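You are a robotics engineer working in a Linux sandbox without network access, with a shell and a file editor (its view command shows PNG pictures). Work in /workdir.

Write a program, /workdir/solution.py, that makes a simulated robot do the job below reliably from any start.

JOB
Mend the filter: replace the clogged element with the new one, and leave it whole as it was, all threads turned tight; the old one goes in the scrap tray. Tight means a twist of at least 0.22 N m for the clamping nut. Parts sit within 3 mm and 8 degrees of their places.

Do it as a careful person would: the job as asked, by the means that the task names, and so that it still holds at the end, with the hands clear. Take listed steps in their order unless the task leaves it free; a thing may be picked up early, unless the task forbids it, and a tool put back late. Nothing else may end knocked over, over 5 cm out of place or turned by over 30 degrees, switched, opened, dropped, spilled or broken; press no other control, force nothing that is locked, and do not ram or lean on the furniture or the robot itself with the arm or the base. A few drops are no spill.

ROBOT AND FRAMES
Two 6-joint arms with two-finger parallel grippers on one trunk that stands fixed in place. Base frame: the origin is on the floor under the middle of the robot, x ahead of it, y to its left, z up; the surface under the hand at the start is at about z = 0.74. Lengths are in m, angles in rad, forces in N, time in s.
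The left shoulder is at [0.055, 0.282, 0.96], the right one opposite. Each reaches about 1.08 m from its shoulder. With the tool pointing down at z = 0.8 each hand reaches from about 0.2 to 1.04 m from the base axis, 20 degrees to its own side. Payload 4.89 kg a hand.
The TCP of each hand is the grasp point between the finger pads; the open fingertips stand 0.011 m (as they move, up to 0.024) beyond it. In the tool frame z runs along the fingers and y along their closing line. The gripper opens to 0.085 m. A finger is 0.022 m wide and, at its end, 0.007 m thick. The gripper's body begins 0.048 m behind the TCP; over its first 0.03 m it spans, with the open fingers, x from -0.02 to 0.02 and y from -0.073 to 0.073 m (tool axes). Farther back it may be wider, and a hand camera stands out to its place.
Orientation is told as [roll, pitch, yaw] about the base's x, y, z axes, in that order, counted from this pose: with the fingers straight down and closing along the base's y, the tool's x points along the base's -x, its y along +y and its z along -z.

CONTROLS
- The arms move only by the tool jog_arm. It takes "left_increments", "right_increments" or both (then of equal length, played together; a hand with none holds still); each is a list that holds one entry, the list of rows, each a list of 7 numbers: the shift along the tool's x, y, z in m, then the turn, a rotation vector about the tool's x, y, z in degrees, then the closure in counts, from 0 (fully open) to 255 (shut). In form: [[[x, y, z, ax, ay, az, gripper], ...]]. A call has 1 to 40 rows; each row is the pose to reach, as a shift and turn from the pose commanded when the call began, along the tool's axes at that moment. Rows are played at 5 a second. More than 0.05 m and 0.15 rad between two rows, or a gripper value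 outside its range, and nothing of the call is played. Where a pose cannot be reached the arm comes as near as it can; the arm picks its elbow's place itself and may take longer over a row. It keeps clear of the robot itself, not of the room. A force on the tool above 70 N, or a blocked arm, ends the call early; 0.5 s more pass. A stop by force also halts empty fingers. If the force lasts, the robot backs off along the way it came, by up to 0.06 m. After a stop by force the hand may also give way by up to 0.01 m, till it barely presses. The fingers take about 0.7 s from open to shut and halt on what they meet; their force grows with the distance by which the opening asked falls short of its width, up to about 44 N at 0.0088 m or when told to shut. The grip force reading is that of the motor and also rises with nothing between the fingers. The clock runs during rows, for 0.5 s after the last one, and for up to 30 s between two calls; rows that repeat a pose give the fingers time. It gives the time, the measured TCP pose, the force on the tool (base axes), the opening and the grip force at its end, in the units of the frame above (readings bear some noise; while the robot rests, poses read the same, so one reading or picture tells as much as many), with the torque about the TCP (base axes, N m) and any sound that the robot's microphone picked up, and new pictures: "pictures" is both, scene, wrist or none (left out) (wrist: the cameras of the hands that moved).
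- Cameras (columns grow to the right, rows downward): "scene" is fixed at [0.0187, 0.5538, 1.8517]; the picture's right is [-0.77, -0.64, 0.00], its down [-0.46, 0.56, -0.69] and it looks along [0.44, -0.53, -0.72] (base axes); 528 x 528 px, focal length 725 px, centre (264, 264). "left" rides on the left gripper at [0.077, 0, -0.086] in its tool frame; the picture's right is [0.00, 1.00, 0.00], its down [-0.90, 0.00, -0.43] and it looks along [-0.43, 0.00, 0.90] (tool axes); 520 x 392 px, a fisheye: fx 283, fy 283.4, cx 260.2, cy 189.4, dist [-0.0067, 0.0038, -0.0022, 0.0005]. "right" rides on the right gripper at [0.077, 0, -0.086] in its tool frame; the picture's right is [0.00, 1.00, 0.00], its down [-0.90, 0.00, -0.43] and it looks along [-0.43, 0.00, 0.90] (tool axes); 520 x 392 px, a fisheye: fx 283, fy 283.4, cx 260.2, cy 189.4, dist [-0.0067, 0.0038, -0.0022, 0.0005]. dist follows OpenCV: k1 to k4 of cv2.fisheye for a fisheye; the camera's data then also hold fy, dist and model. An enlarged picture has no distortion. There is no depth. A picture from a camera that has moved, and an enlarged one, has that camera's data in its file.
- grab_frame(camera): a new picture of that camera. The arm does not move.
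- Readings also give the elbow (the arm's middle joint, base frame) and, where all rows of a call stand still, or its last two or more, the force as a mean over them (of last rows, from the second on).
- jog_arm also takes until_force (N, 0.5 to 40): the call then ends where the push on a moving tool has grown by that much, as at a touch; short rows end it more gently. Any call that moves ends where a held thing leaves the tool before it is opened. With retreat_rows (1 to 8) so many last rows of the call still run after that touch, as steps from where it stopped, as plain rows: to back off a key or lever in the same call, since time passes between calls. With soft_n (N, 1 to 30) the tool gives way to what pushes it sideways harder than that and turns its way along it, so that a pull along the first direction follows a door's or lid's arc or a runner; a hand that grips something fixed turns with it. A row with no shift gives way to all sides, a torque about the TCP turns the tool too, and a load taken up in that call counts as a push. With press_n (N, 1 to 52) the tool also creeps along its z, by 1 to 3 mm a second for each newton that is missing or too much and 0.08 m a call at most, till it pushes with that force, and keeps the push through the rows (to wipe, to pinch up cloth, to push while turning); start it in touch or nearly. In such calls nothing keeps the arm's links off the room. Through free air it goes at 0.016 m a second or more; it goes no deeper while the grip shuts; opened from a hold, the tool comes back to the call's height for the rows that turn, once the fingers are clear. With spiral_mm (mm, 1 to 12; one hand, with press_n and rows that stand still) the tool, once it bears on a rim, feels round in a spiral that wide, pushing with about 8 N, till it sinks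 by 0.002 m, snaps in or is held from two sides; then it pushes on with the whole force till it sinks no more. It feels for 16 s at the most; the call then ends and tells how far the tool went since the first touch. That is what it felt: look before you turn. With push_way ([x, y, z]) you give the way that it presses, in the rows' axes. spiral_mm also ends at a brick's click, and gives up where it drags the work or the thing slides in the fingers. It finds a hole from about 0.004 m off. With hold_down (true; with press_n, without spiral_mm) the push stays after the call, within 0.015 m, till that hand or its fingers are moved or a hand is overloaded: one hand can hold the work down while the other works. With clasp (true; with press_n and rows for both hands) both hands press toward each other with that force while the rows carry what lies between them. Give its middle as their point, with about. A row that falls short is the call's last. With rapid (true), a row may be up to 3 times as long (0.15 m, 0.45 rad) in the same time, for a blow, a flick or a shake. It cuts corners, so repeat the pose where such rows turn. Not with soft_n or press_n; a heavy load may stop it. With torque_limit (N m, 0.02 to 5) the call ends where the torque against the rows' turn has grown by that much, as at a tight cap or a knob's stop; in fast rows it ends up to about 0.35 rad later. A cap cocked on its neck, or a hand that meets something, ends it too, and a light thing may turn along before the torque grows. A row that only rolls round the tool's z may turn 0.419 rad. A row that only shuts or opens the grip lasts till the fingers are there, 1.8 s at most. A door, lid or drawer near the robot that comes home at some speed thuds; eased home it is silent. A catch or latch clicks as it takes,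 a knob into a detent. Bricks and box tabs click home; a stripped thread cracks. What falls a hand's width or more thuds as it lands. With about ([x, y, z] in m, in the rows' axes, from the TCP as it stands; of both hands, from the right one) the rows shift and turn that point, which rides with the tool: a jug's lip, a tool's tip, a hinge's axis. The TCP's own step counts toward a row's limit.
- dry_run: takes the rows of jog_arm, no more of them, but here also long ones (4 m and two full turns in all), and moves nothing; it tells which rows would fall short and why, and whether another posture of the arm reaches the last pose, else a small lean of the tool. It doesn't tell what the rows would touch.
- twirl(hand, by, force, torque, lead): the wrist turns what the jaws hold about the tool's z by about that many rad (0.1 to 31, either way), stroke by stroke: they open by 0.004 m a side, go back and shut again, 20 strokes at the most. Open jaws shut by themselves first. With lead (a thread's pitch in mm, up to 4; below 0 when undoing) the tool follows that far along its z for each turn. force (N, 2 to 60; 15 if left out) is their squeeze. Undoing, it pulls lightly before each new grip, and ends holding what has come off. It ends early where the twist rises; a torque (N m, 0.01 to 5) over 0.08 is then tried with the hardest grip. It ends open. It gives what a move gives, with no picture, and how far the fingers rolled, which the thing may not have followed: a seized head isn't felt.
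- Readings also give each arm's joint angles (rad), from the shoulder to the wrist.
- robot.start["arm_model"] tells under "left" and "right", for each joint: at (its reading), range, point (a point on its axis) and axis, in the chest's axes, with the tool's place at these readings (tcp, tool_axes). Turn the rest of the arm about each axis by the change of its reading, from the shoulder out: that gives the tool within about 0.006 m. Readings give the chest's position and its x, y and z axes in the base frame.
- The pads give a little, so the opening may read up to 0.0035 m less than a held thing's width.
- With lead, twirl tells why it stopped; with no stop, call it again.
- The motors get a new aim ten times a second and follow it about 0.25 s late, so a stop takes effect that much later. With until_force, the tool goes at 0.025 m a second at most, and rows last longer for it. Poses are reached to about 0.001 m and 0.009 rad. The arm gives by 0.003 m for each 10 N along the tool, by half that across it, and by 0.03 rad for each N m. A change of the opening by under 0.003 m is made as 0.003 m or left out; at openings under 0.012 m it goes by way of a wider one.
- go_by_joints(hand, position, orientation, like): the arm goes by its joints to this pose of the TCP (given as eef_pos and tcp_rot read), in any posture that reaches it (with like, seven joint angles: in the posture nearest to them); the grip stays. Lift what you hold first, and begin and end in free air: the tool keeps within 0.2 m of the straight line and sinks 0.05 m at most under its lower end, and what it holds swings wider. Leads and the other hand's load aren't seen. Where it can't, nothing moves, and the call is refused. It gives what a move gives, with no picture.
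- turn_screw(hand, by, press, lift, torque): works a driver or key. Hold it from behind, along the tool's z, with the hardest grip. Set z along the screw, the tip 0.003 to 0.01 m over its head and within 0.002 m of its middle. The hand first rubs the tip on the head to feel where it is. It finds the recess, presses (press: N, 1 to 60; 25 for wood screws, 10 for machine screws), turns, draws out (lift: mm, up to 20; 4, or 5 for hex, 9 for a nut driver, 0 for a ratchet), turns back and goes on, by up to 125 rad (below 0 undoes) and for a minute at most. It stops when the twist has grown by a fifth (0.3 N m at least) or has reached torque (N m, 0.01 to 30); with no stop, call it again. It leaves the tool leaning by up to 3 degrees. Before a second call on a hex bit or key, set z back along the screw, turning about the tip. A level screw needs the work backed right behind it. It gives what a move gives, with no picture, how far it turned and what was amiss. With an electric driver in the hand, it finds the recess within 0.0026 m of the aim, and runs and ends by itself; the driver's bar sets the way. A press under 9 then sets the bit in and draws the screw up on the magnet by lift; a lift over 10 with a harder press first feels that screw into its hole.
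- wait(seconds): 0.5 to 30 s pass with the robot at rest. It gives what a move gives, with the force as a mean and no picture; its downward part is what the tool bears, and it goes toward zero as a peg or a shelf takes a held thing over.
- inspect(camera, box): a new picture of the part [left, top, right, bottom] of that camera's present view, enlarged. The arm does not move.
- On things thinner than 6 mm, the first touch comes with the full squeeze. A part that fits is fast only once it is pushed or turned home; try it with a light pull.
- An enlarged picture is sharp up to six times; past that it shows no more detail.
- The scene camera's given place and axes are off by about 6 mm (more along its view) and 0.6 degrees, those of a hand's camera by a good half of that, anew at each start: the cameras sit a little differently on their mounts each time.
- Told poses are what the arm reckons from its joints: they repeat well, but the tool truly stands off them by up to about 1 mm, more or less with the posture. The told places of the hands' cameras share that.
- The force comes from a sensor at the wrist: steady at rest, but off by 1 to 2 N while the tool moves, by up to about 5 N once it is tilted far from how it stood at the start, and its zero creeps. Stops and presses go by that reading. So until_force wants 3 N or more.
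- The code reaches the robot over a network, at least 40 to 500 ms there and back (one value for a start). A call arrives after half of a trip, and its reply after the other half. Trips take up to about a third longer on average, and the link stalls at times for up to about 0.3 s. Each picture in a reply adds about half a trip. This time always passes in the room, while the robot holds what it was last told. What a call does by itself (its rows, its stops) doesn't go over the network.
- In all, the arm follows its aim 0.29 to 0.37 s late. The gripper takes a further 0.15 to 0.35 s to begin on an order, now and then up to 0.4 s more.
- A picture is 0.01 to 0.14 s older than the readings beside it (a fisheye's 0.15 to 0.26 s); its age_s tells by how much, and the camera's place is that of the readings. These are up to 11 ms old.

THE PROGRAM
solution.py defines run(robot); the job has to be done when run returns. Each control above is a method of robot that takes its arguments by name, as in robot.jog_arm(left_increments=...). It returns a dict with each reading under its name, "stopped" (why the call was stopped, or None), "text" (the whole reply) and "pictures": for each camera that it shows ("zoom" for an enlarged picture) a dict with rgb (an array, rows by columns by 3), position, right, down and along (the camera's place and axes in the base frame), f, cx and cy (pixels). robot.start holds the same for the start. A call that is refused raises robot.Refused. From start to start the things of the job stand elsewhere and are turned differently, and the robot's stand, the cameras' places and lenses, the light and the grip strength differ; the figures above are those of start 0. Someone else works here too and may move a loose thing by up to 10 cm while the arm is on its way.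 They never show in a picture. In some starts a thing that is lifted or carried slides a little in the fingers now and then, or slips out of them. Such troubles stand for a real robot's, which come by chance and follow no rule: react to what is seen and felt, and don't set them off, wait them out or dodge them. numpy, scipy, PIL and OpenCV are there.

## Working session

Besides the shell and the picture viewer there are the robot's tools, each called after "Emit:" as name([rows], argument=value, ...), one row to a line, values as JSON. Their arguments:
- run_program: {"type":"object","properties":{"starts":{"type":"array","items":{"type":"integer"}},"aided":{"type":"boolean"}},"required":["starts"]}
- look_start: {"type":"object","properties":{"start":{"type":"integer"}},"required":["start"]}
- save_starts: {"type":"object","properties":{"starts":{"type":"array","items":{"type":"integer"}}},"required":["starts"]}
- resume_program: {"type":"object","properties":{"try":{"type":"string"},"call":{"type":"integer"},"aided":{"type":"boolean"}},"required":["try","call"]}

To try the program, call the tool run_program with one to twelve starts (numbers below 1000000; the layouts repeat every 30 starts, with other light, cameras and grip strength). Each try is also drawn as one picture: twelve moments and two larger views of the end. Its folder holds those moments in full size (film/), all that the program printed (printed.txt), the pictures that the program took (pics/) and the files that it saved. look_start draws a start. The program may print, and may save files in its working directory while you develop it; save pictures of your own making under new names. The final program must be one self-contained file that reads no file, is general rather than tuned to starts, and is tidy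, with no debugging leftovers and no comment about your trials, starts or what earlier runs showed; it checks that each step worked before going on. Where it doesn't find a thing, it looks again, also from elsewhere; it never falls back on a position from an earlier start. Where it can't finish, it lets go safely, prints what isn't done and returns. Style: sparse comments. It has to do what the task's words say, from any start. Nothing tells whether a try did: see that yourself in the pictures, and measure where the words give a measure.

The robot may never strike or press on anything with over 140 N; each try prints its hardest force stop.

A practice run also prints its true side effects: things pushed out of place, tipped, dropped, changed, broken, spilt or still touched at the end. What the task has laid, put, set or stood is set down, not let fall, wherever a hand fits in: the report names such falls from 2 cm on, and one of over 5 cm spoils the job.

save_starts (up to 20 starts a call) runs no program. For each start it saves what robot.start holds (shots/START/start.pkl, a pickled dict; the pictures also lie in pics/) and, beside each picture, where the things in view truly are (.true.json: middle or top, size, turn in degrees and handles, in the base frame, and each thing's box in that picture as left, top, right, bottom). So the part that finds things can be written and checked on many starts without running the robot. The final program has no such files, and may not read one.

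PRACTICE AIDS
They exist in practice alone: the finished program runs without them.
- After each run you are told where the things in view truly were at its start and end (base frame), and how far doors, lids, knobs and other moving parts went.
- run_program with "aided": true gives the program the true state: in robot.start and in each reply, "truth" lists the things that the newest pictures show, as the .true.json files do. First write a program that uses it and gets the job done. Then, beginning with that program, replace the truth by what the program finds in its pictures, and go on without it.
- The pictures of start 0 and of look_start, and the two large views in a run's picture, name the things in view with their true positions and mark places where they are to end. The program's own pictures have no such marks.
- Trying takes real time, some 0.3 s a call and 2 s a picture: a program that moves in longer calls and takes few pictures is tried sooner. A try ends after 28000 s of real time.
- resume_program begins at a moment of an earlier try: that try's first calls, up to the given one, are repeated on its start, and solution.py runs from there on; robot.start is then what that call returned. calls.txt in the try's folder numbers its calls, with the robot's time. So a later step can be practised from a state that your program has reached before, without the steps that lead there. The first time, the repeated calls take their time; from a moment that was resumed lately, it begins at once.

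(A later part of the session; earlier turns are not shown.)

View /workdir/dev/scenes0.png

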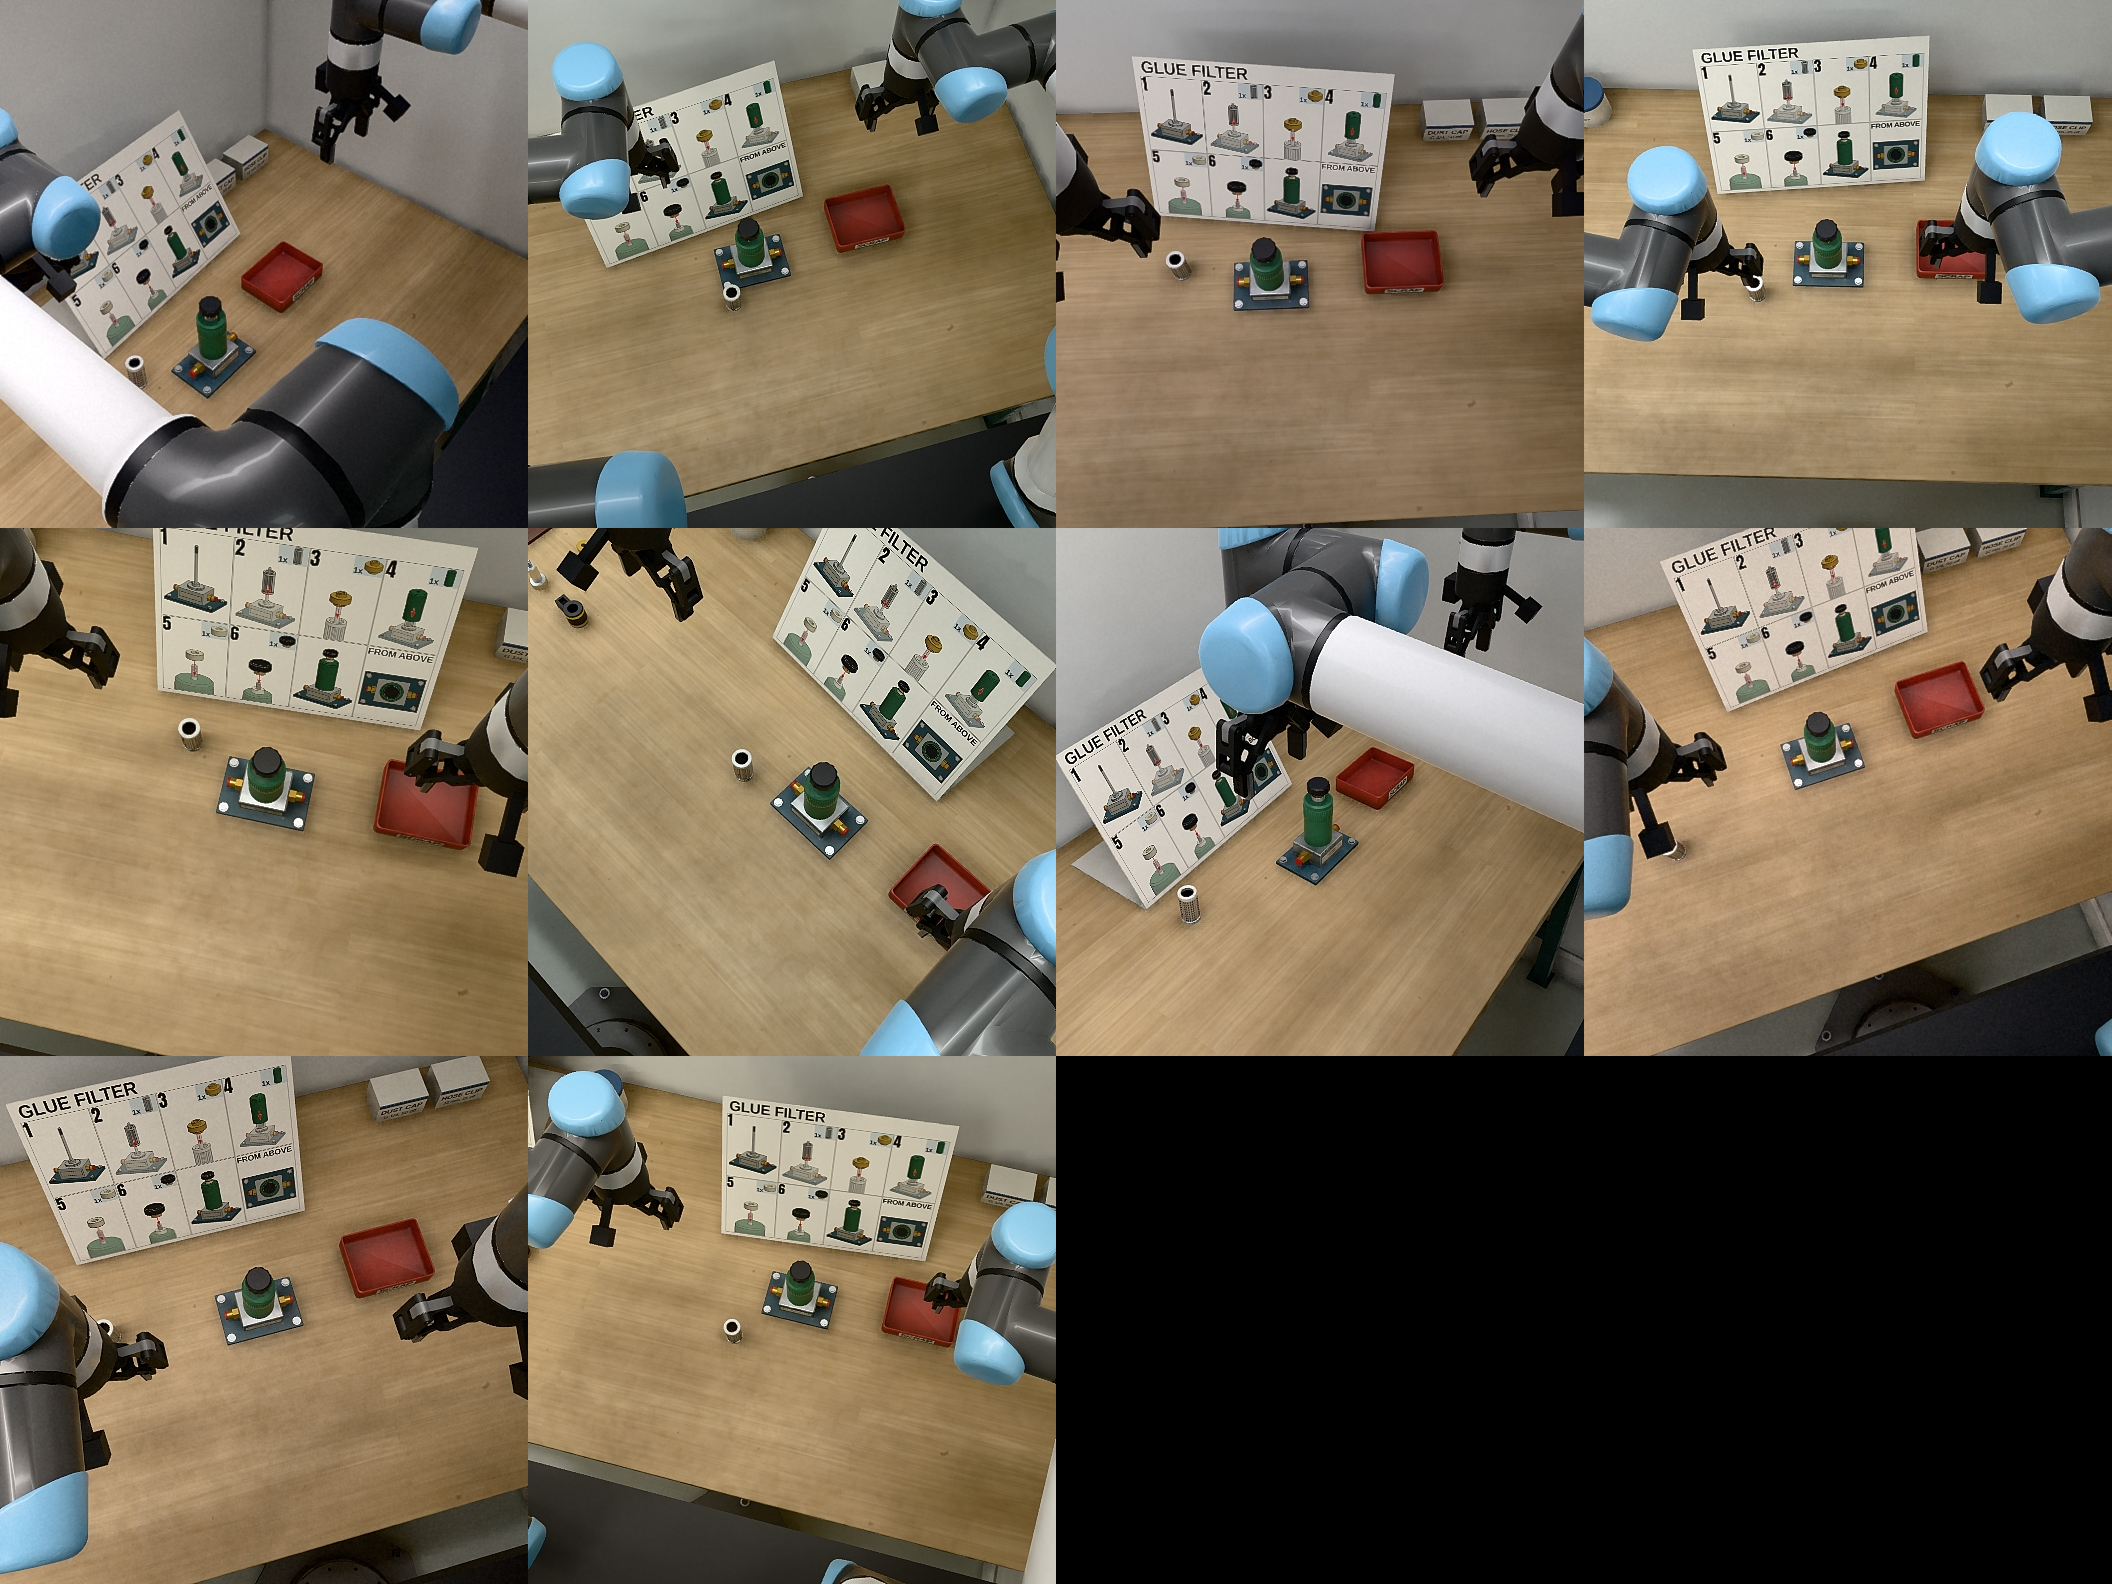

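View /workdir/dev/scenes1.png

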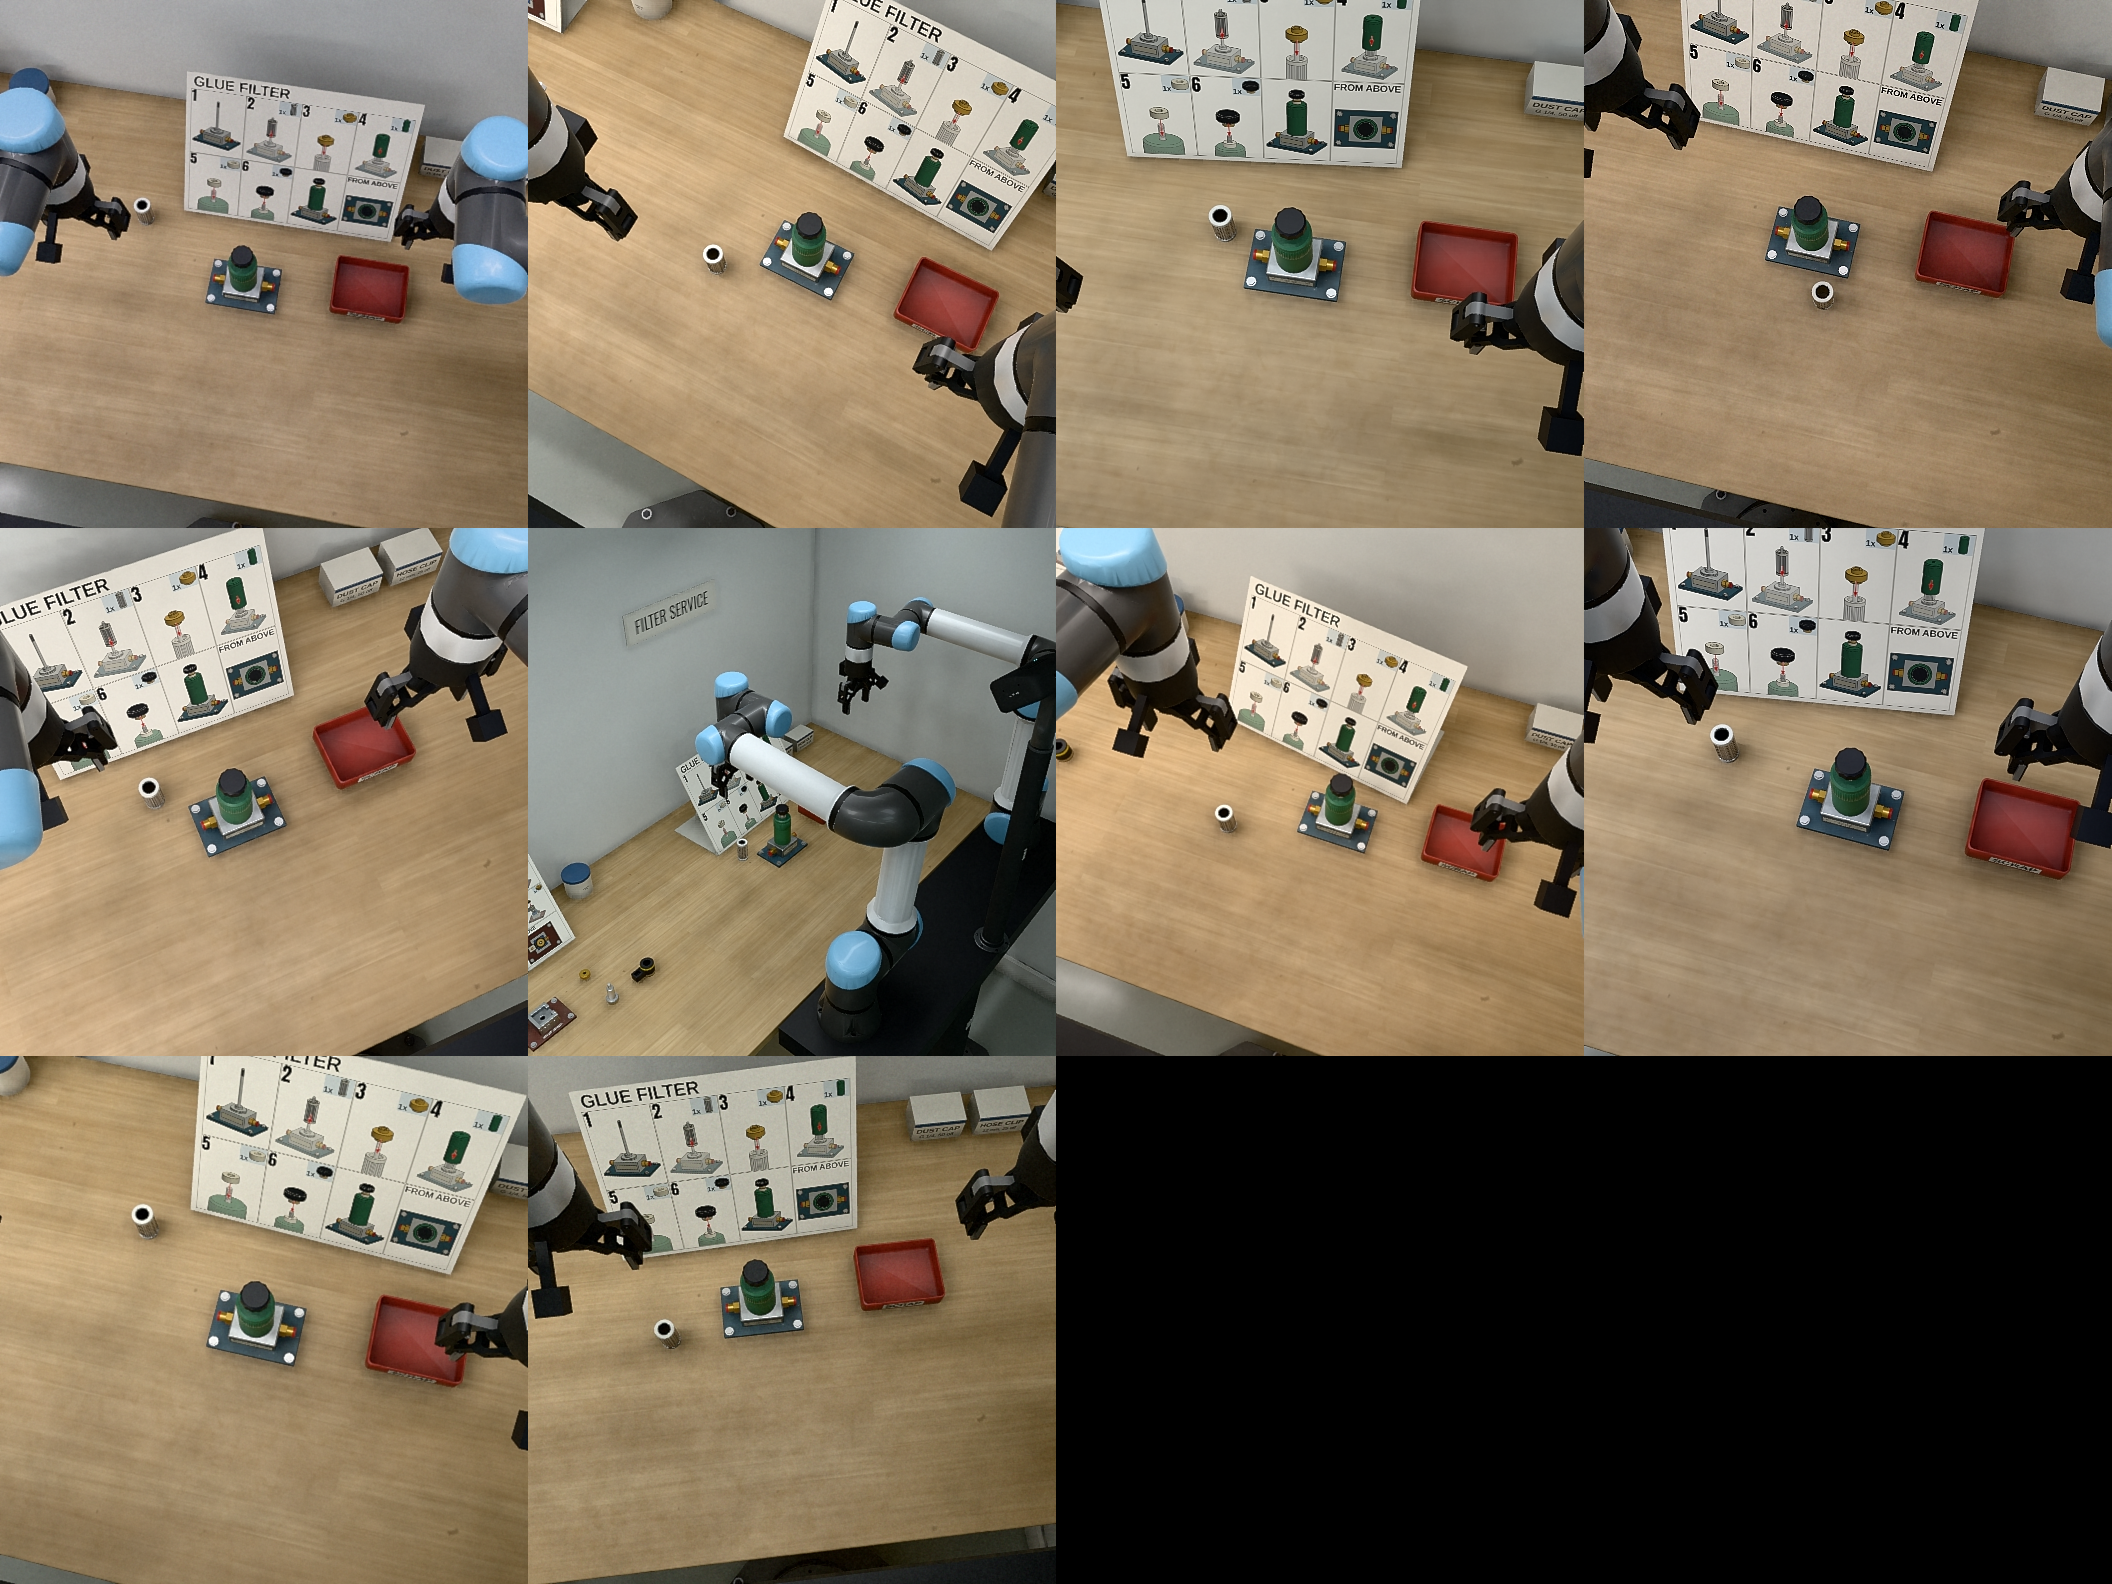

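View /workdir/dev/scenes2.png

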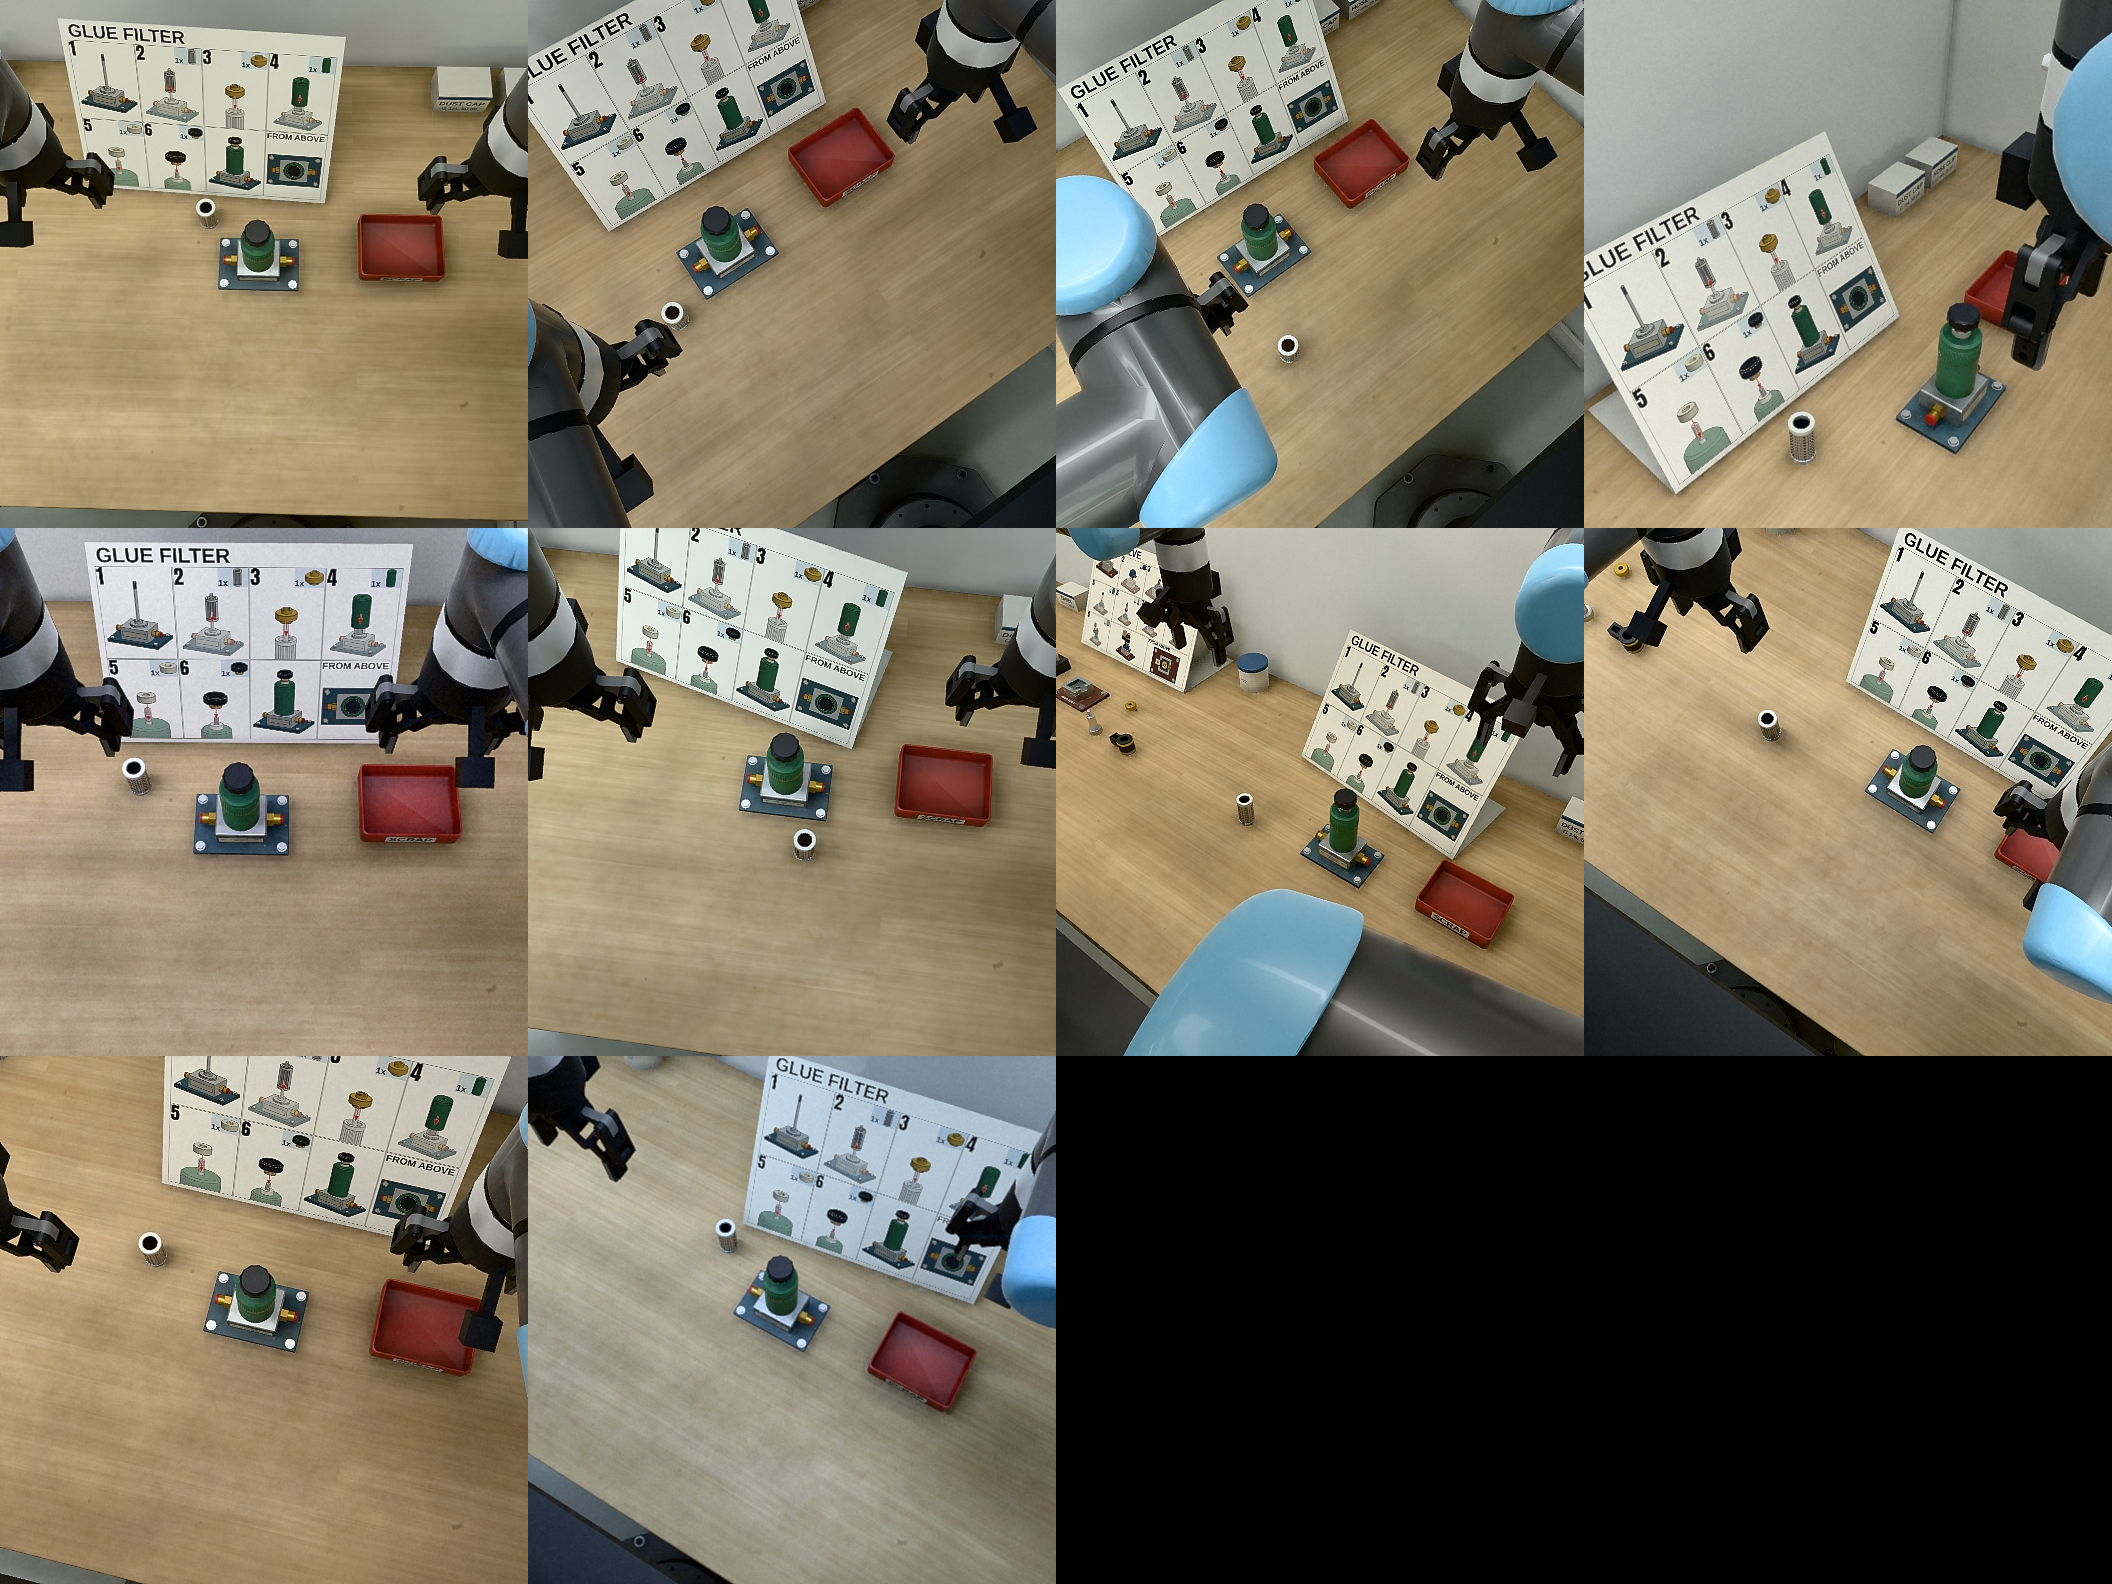

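```bash
cd /workdir; cat > solution.py <<'E'
import numpy as np
from PIL import Image
def run(robot):
    r = robot.inspect(camera='scene', box=[80, 10, 250, 130])
    print(r['text']); print({k:(v if k!='rgb' else v.shape) for k,v in r['pictures']['zoom'].items()})
    robot.inspect(camera='scene', box=[245, 10, 415, 130])
    robot.inspect(camera='scene', box=[85, 115, 250, 225])
    robot.inspect(camera='scene', box=[245, 115, 410, 225])
    robot.inspect(camera='scene', box=[180, 225, 300, 335])
    r = robot.inspect(camera='left', box=[0, 60, 260, 260])
    print({k:(v if k!='rgb' else v.shape) for k,v in r['pictures']['zoom'].items()})
    print(r.keys())
    print(robot.start['truth'])
    print([m for m in dir(robot) if not m.startswith('_')])
E
```

```text
(no output)
```

Emit:
run_program(starts=[24], aided=true)

```text
start 24: the program ran to its end; ended at 3 s after 6 calls; force stops 0; side effects: none; picture: runs/003_start24/film.png
truly, at the start (base frame, m): new element middle [0.654, 0.193, 0.772], turned -93.0 degrees; filter cover middle [0.595, 0.04, 0.829], turned -90.0 degrees; sealing washer middle [0.595, 0.04, 0.88], turned -90.0 degrees; clamping nut middle [0.595, 0.04, 0.897], turned -90.0 degrees; scrap tray top [0.625, -0.2, 0.744], turned -90.0 degrees; scrap tray middle [0.625, -0.2, 0.757], turned -90.0 degrees; leaflet middle [0.824, 0.032, 0.873], turned -89.0 degrees
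truly, at the end (base frame, m): new element middle [0.654, 0.193, 0.772], turned -93.0 degrees; filter cover middle [0.595, 0.04, 0.829], turned -90.0 degrees; sealing washer middle [0.595, 0.04, 0.88], turned -90.0 degrees; clamping nut middle [0.595, 0.04, 0.897], turned -90.0 degrees; scrap tray top [0.625, -0.2, 0.744], turned -90.0 degrees; scrap tray middle [0.625, -0.2, 0.757], turned -90.0 degrees; leaflet middle [0.824, 0.032, 0.873], turned -89.0 degrees
3.11 times; it has an f, cx and cy of its own
{'position': array([0.2185, 0.002 , 1.7138]), 'right': array([ 0.0166, -0.9999,  0.    ]), 'down': array([-0.9148, -0.0152, -0.4037]), 'along': array([ 0.4037,  0.0067, -0.9149]), 'f': 2252.8, 'cx': 571.5, 'cy': 820.0, 'age_s': 0.112, 'rgb': (528, 528, 3)}
{'position': array([0.4482, 0.1963, 1.2133]), 'right': array([-3.0e-04,  1.0e+00, -1.6e-03]), 'down': array([9.028e-01, 9.000e-04, 4.301e-01]), 'along': array([ 0.4301, -0.0014, -0.9028]), 'f': 347.6, 'cx': 520.1, 'cy': 324.4, 'age_s': 0.24, 'rgb': (520, 520, 3)}
dict_keys(['stopped', 'text', '1.23 times; it has an f, cx and cy of its own', 'truth', 'pictures'])
[{'name': 'new element', 'centre': [0.654, 0.193, 0.772], 'size': [0.032, 0.032, 0.064], 'yaw': -93.0, 'tilt': 0, 'foot_top_z': [0.74, 0.804]}, {'name': 'filter cover', 'centre': [0.595, 0.04, 0.829], 'size': [0.052, 0.052, 0.094], 'yaw': -90.0, 'tilt': 0, 'foot_top_z': [0.782, 0.876]}, {'name': 'sealing washer', 'centre': [0.595, 0.04, 0.88], 'size': [0.023, 0.023, 0.009], 'yaw': -90.0, 'tilt': 0, 'foot_top_z': [0.876, 0.885]}, {'name': 'clamping nut', 'centre': [0.595, 0.04, 0.897], 'size': [0.038, 0.038, 0.025], 'yaw': -90.0, 'tilt': 0, 'foot_top_z': [0.885, 0.91]}, {'name': 'scrap tray', 'top': [0.625, -0.2, 0.744], 'size': [0.134, 0.104], 'yaw': -90.0},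 {'name': 'scrap tray', 'centre': [0.625, -0.2, 0.757], 'size': [0.14, 0.11, 0.035], 'yaw': -90.0, 'tilt': 0, 'foot_top_z': [0.74, 0.775]}, {'name': 'leaflet', 'centre': [0.824, 0.032, 0.873], 'size': [0.42, 0.193, 0.265], 'yaw': -89.0, 'tilt': 0, 'foot_top_z': [0.74, 1.005]}]
['Refused', 'start']
```

```bash
cd /workdir; ls -R runs/003_start24; cat runs/003_start24/calls.txt; python3 -c "
from PIL import Image
import glob
f=sorted(glob.glob('runs/003_start24/pics/*zoom*.png'))
im=Image.new('RGB',(528*3,528*2))
for i,p in enumerate(f): im.paste(Image.open(p),((i%3)*528,(i//3)*528))
im.save('dev/m.png')
"
```

```text
runs/003_start24:
calls.txt
film
film.png
pics
printed.txt
solution.py

runs/003_start24/film:
00_0s.png
01_0s.png
02_0s.png
03_0s.png
04_0s.png
05_0s.png
06_3s.png
07_3s.png
08_3s.png
09_3s.png
10_3s.png
11_3s.png

runs/003_start24/pics:
000_left.json
000_left.png
000_right.json
000_right.png
000_scene.json
000_scene.png
001_zoom.json
001_zoom.png
002_zoom.json
002_zoom.png
003_zoom.json
003_zoom.png
004_zoom.json
004_zoom.png
005_zoom.json
005_zoom.png
006_zoom.json
006_zoom.png
1 0.2 s inspect
2 0.7 s inspect
3 1.1 s inspect
4 1.6 s inspect
5 2.0 s inspect
6 2.5 s inspect
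```

View /workdir/dev/m.png

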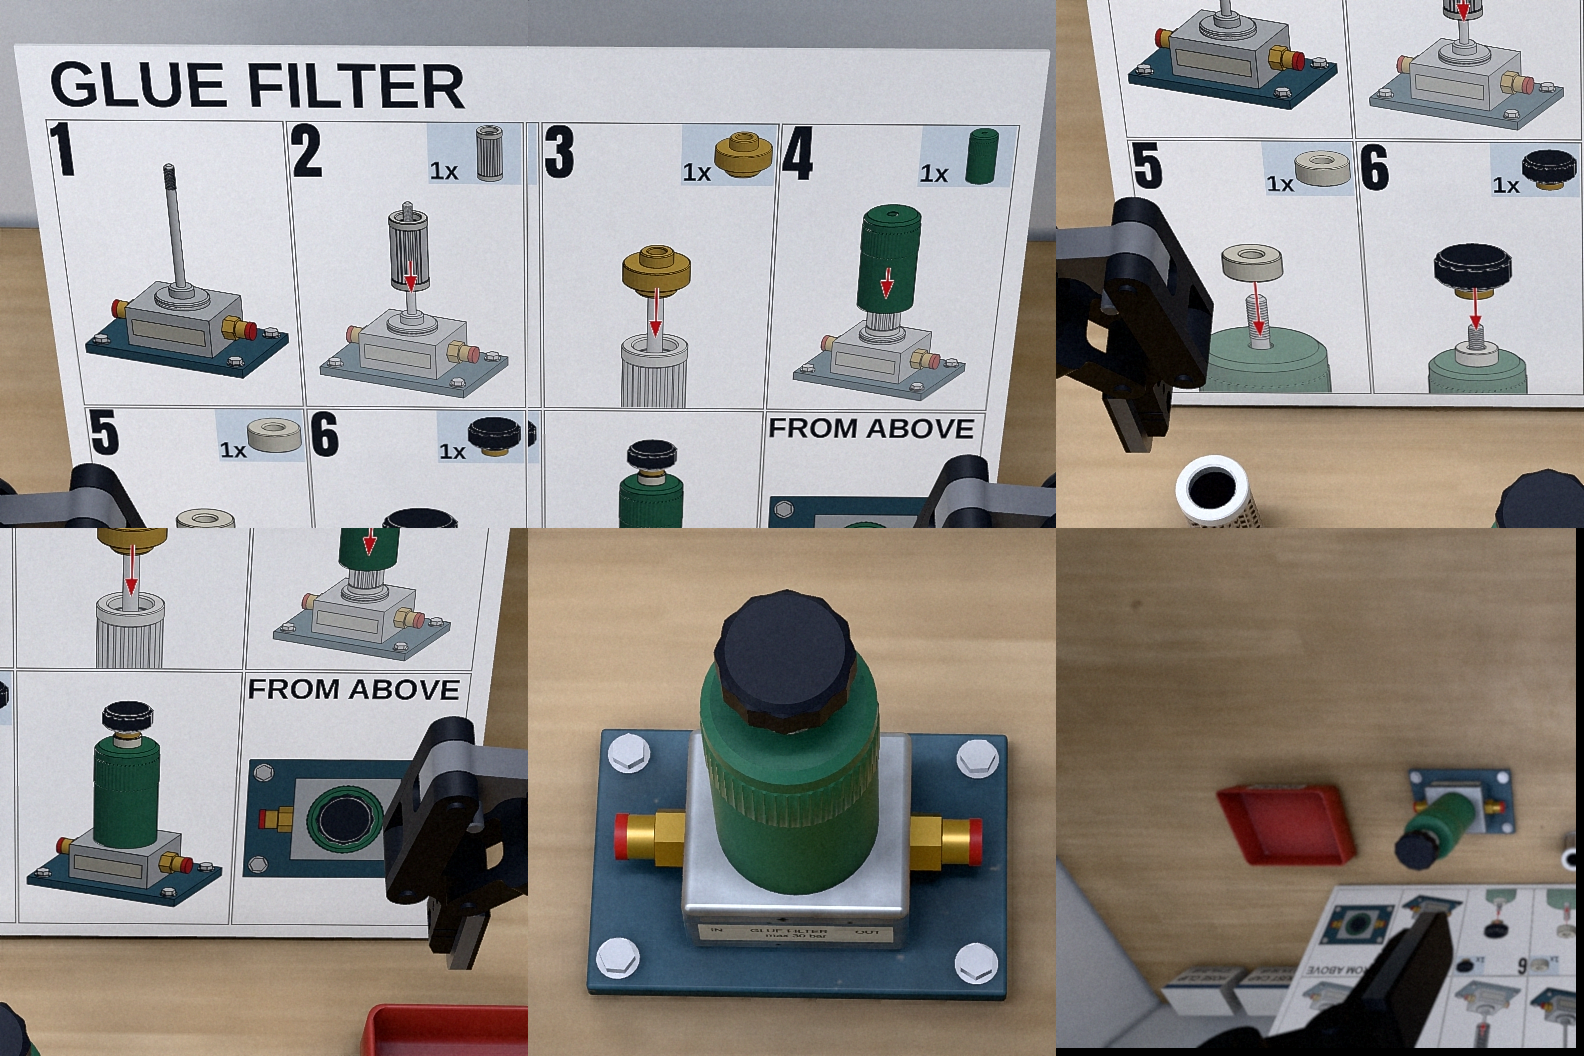

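```bash
cd /workdir; cat > dev/lib0.py <<'E'
import numpy as np, json, pickle
from scipy.spatial.transform import Rotation as Rot
R0 = np.diag([-1.0, 1.0, -1.0])
LOG = open('log.txt', 'w')
def log(*a):
    print(*a, file=LOG, flush=True)
def rpy(r, p, y):
    return Rot.from_euler('xyz', [r, p, y]).as_matrix() @ R0
def down(yaw=0.0):
    return rpy(0, 0, yaw)
def counts(w):
    return int(np.clip(round(255 * (1 - w / 0.085)), 0, 255))
class Arm:
    def __init__(s, robot, name):
        s.robot, s.name = robot, name
        s.take(robot.start); s.sync(); s.g = counts(s.width)
    def take(s, r):
        s.last = r
        n = s.name
        s.p = np.array(r[n + '_eef_pos']); s.R = rpy(*r[n + '_tcp_rot'])
        s.f = np.array(r[n + '_wrist_force']); s.t = np.array(r[n + '_wrist_torque']); s.width = r[n + '_width']
    def sync(s):
        s.cp, s.cR = s.p.copy(), s.R.copy()
    def show(s, tag):
        r = s.last; n = s.name
        extra = [l for l in r['text'].split('\n') if not l.startswith(('left_', 'right_', 'chest', 'time'))]
        log(tag, 't', r['time'], n[0], 'p', r[n + '_eef_pos'], 'e', np.round((s.p - s.cp) * 1000, 1), 'rot', r[n + '_tcp_rot'], 'F', r[n + '_wrist_force'], 'T', r[n + '_wrist_torque'], 'w', s.width, 'ff', r[n + '_finger_force'], r['stopped'] or '', extra or '')
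    def move(s, p=None, R=None, g=None, step=0.04, hold=0, tag='move', **kw):
        p = s.cp if p is None else np.array(p, float)
        R = s.cR if R is None else R
        if g is not None: s.g = g
        d = s.cR.T @ (p - s.cp)
        w = Rot.from_matrix(s.cR.T @ R).as_rotvec()
        n = int(max(1, np.ceil(np.linalg.norm(d) / step), np.ceil(np.linalg.norm(w) / 0.14)))
        rows = [[*map(float, d * k / n), *map(float, np.degrees(w * k / n)), s.g] for k in range(1, n + 1)]
        rows += [rows[-1]] * hold
        r = s.robot.jog_arm(**{s.name + '_increments': [rows]}, **kw)
        s.take(r); s.cp, s.cR = p.copy(), R.copy()
        s.show(tag)
        if r['stopped']: s.sync()
        return r
    def call(s, fn, **kw):
        r = getattr(s.robot, fn)(**kw); s.take(r); s.show(fn); return r
def truth(r):
    return {t['name']: t for t in r.get('truth', []) if 'centre' in t}
E
cat > dev/e1.py <<'E'
def run(robot):
    L, R = Arm(robot, 'left'), Arm(robot, 'right')
    T = truth(robot.start)
    c = np.array(T['clamping nut']['centre'][:2])
    L.move([0.5, 0.35, 1.12], down())
    R.move([*c, 1.05], down(), pictures='wrist')
    R.move([*c, 0.96], down(), hold=2, pictures='wrist')
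    robot.inspect(camera='right', box=[190, 120, 330, 260])
    R.move([*c, 0.93], down(), hold=2, g=counts(0.06), pictures='wrist')
    R.move([*c, 0.912], down(), hold=2, step=0.01, until_force=8)
    R.move(g=200, hold=2, pictures='both')
    robot.inspect(camera='right', box=[190, 190, 330, 330])
    R.call('wait', seconds=0.5)
    R.call('twirl', hand='right', by=-3.0, force=30, lead=-1.25)
    r = robot.grab_frame(camera='right'); log(r['truth'])
E
cat dev/lib0.py dev/e1.py > solution.py
```

```text
(no output)
```

Emit:
run_program(starts=[24], aided=true)

```text
start 24: the program ran to its end; ended at 27 s after 11 calls; force stops 0; side effects: none; picture: runs/004_start24/film.png
truly, at the start (base frame, m): new element middle [0.654, 0.193, 0.772], turned -93.0 degrees; filter cover middle [0.595, 0.04, 0.829], turned -90.0 degrees; sealing washer middle [0.595, 0.04, 0.88], turned -90.0 degrees; clamping nut middle [0.595, 0.04, 0.897], turned -90.0 degrees; scrap tray top [0.625, -0.2, 0.744], turned -90.0 degrees; scrap tray middle [0.625, -0.2, 0.757], turned -90.0 degrees; leaflet middle [0.824, 0.032, 0.873], turned -89.0 degrees
truly, at the end (base frame, m): new element middle [0.654, 0.193, 0.772], turned -93.0 degrees; filter cover middle [0.595, 0.04, 0.829], turned -90.0 degrees; sealing washer middle [0.595, 0.04, 0.88], turned -90.0 degrees; clamping nut middle [0.595, 0.04, 0.898], turned 82.0 degrees; scrap tray top [0.625, -0.2, 0.744], turned -90.0 degrees; leaflet middle [0.824, 0.032, 0.873], turned -89.0 degrees; scrap tray middle [0.625, -0.2, 0.757], turned -90.0 degrees
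```

```bash
cd /workdir; cat > dev/mont.py <<'E'
import sys,glob
from PIL import Image, ImageDraw
def mont(files,out='dev/m.png',cols=3,size=520):
    rows=(len(files)+cols-1)//cols
    im=Image.new('RGB',(size*min(cols,len(files)),size*rows))
    for i,p in enumerate(files):
        a=Image.open(p).convert('RGB'); k=size/max(a.size); a=a.resize((int(a.width*k),int(a.height*k)),Image.LANCZOS)
        ImageDraw.Draw(a).text((4,4),'/'.join(p.split('/')[-3::2]),fill=(255,255,0))
        im.paste(a,((i%cols)*size,(i//cols)*size))
    im.save(out)
if __name__=='__main__':
    mont(sys.argv[3:],cols=int(sys.argv[1]),size=int(sys.argv[2]))
E
d=runs/004_start24; cat $d/log.txt | cut -c1-420; ls $d/pics; python3 dev/mont.py 3 520 $(ls $d/pics/*.png | tail -n +4 | grep -v left| head -6)
```

```text
move t 1.6 l p [0.499, 0.3506, 1.1203] e [-1.   0.6  0.3] rot [-0.003, -0.002, 0.0] F [0.7, -1.0, 0.5] T [0.12, 0.09, 0.02] w 0.0853 ff 0.2  ["left joints allow a turn about the tool's z of: [2.793, -3.142]"]
move t 3.7 r p [0.5949, 0.0402, 1.0499] e [-0.1  0.2 -0.1] rot [-0.003, 0.002, 0.0] F [0.0, -0.3, -0.1] T [0.06, -0.01, -0.01] w 0.0853 ff 0.0  ["right joints allow a turn about the tool's z of: [2.443, -3.491]"]
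move t 5.8 r p [0.5949, 0.0401, 0.9597] e [-0.1  0.1 -0.3] rot [0.0, 0.0, 0.0] F [0.2, 0.2, 0.7] T [-0.01, 0.05, -0.01] w 0.0853 ff 0.0  ["right joints allow a turn about the tool's z of: [2.443, -3.491]"]
move t 8.0 r p [0.595, 0.0404, 0.9297] e [ 0.   0.4 -0.3] rot [0.0, 0.0, 0.0] F [0.2, 0.5, -0.1] T [-0.05, 0.04, 0.0] w 0.0605 ff 0.0  ["right joints allow a turn about the tool's z of: [2.443, -3.491]"]
move t 10.1 r p [0.5949, 0.0401, 0.9119] e [-0.1  0.1 -0.1] rot [0.0, 0.0, 0.0] F [0.5, 0.2, 0.3] T [-0.01, 0.07, -0.01] w 0.06 ff 0.0  ["right joints allow a turn about the tool's z of: [2.443, -3.491]"]
move t 12.3 r p [0.5949, 0.0402, 0.9121] e [-0.1  0.2  0.1] rot [0.002, 0.0, 0.0] F [0.1, 1.1, 0.8] T [0.0, 0.01, 0.01] w 0.038 ff 32.2  ["right joints allow a turn about the tool's z of: [2.443, -3.491]"]
wait t 14.3 r p [0.5949, 0.0402, 0.9121] e [-0.1  0.2  0.1] rot [0.002, 0.0, 0.0] F [0.1, 1.2, 0.6] T [0.0, -0.01, 0.0] w 0.038 ff 31.7  
twirl t 26.1 r p [0.5946, 0.0404, 0.9125] e [-0.4  0.4  0.5] rot [0.002, 0.0, 2.997] F [0.6, -0.2, -0.2] T [0.05, 0.1, -0.01] w 0.0568 ff 0.0  ['fingers rolled: -3.002', 'strokes: 2']
[{'name': 'new element', 'centre': [0.654, 0.193, 0.772], 'size': [0.032, 0.032, 0.064], 'yaw': -93.0, 'tilt': 0, 'foot_top_z': [0.74, 0.804]}, {'name': 'filter cover', 'centre': [0.595, 0.04, 0.829], 'size': [0.052, 0.052, 0.094], 'yaw': -90.0, 'tilt': 0, 'foot_top_z': [0.782, 0.876]}, {'name': 'sealing washer', 'centre': [0.595, 0.04, 0.88], 'size': [0.023, 0.023, 0.009], 'yaw': -90.0, 'tilt': 0, 'foot_top_z': [0.8
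000_left.json
000_left.png
000_right.json
000_right.png
000_scene.json
000_scene.png
002_right.json
002_right.png
003_right.json
003_right.png
005_zoom.json
005_zoom.png
006_right.json
006_right.png
008_right.json
008_right.png
008_scene.json
008_scene.png
009_zoom.json
009_zoom.png
013_right.json
013_right.png
```

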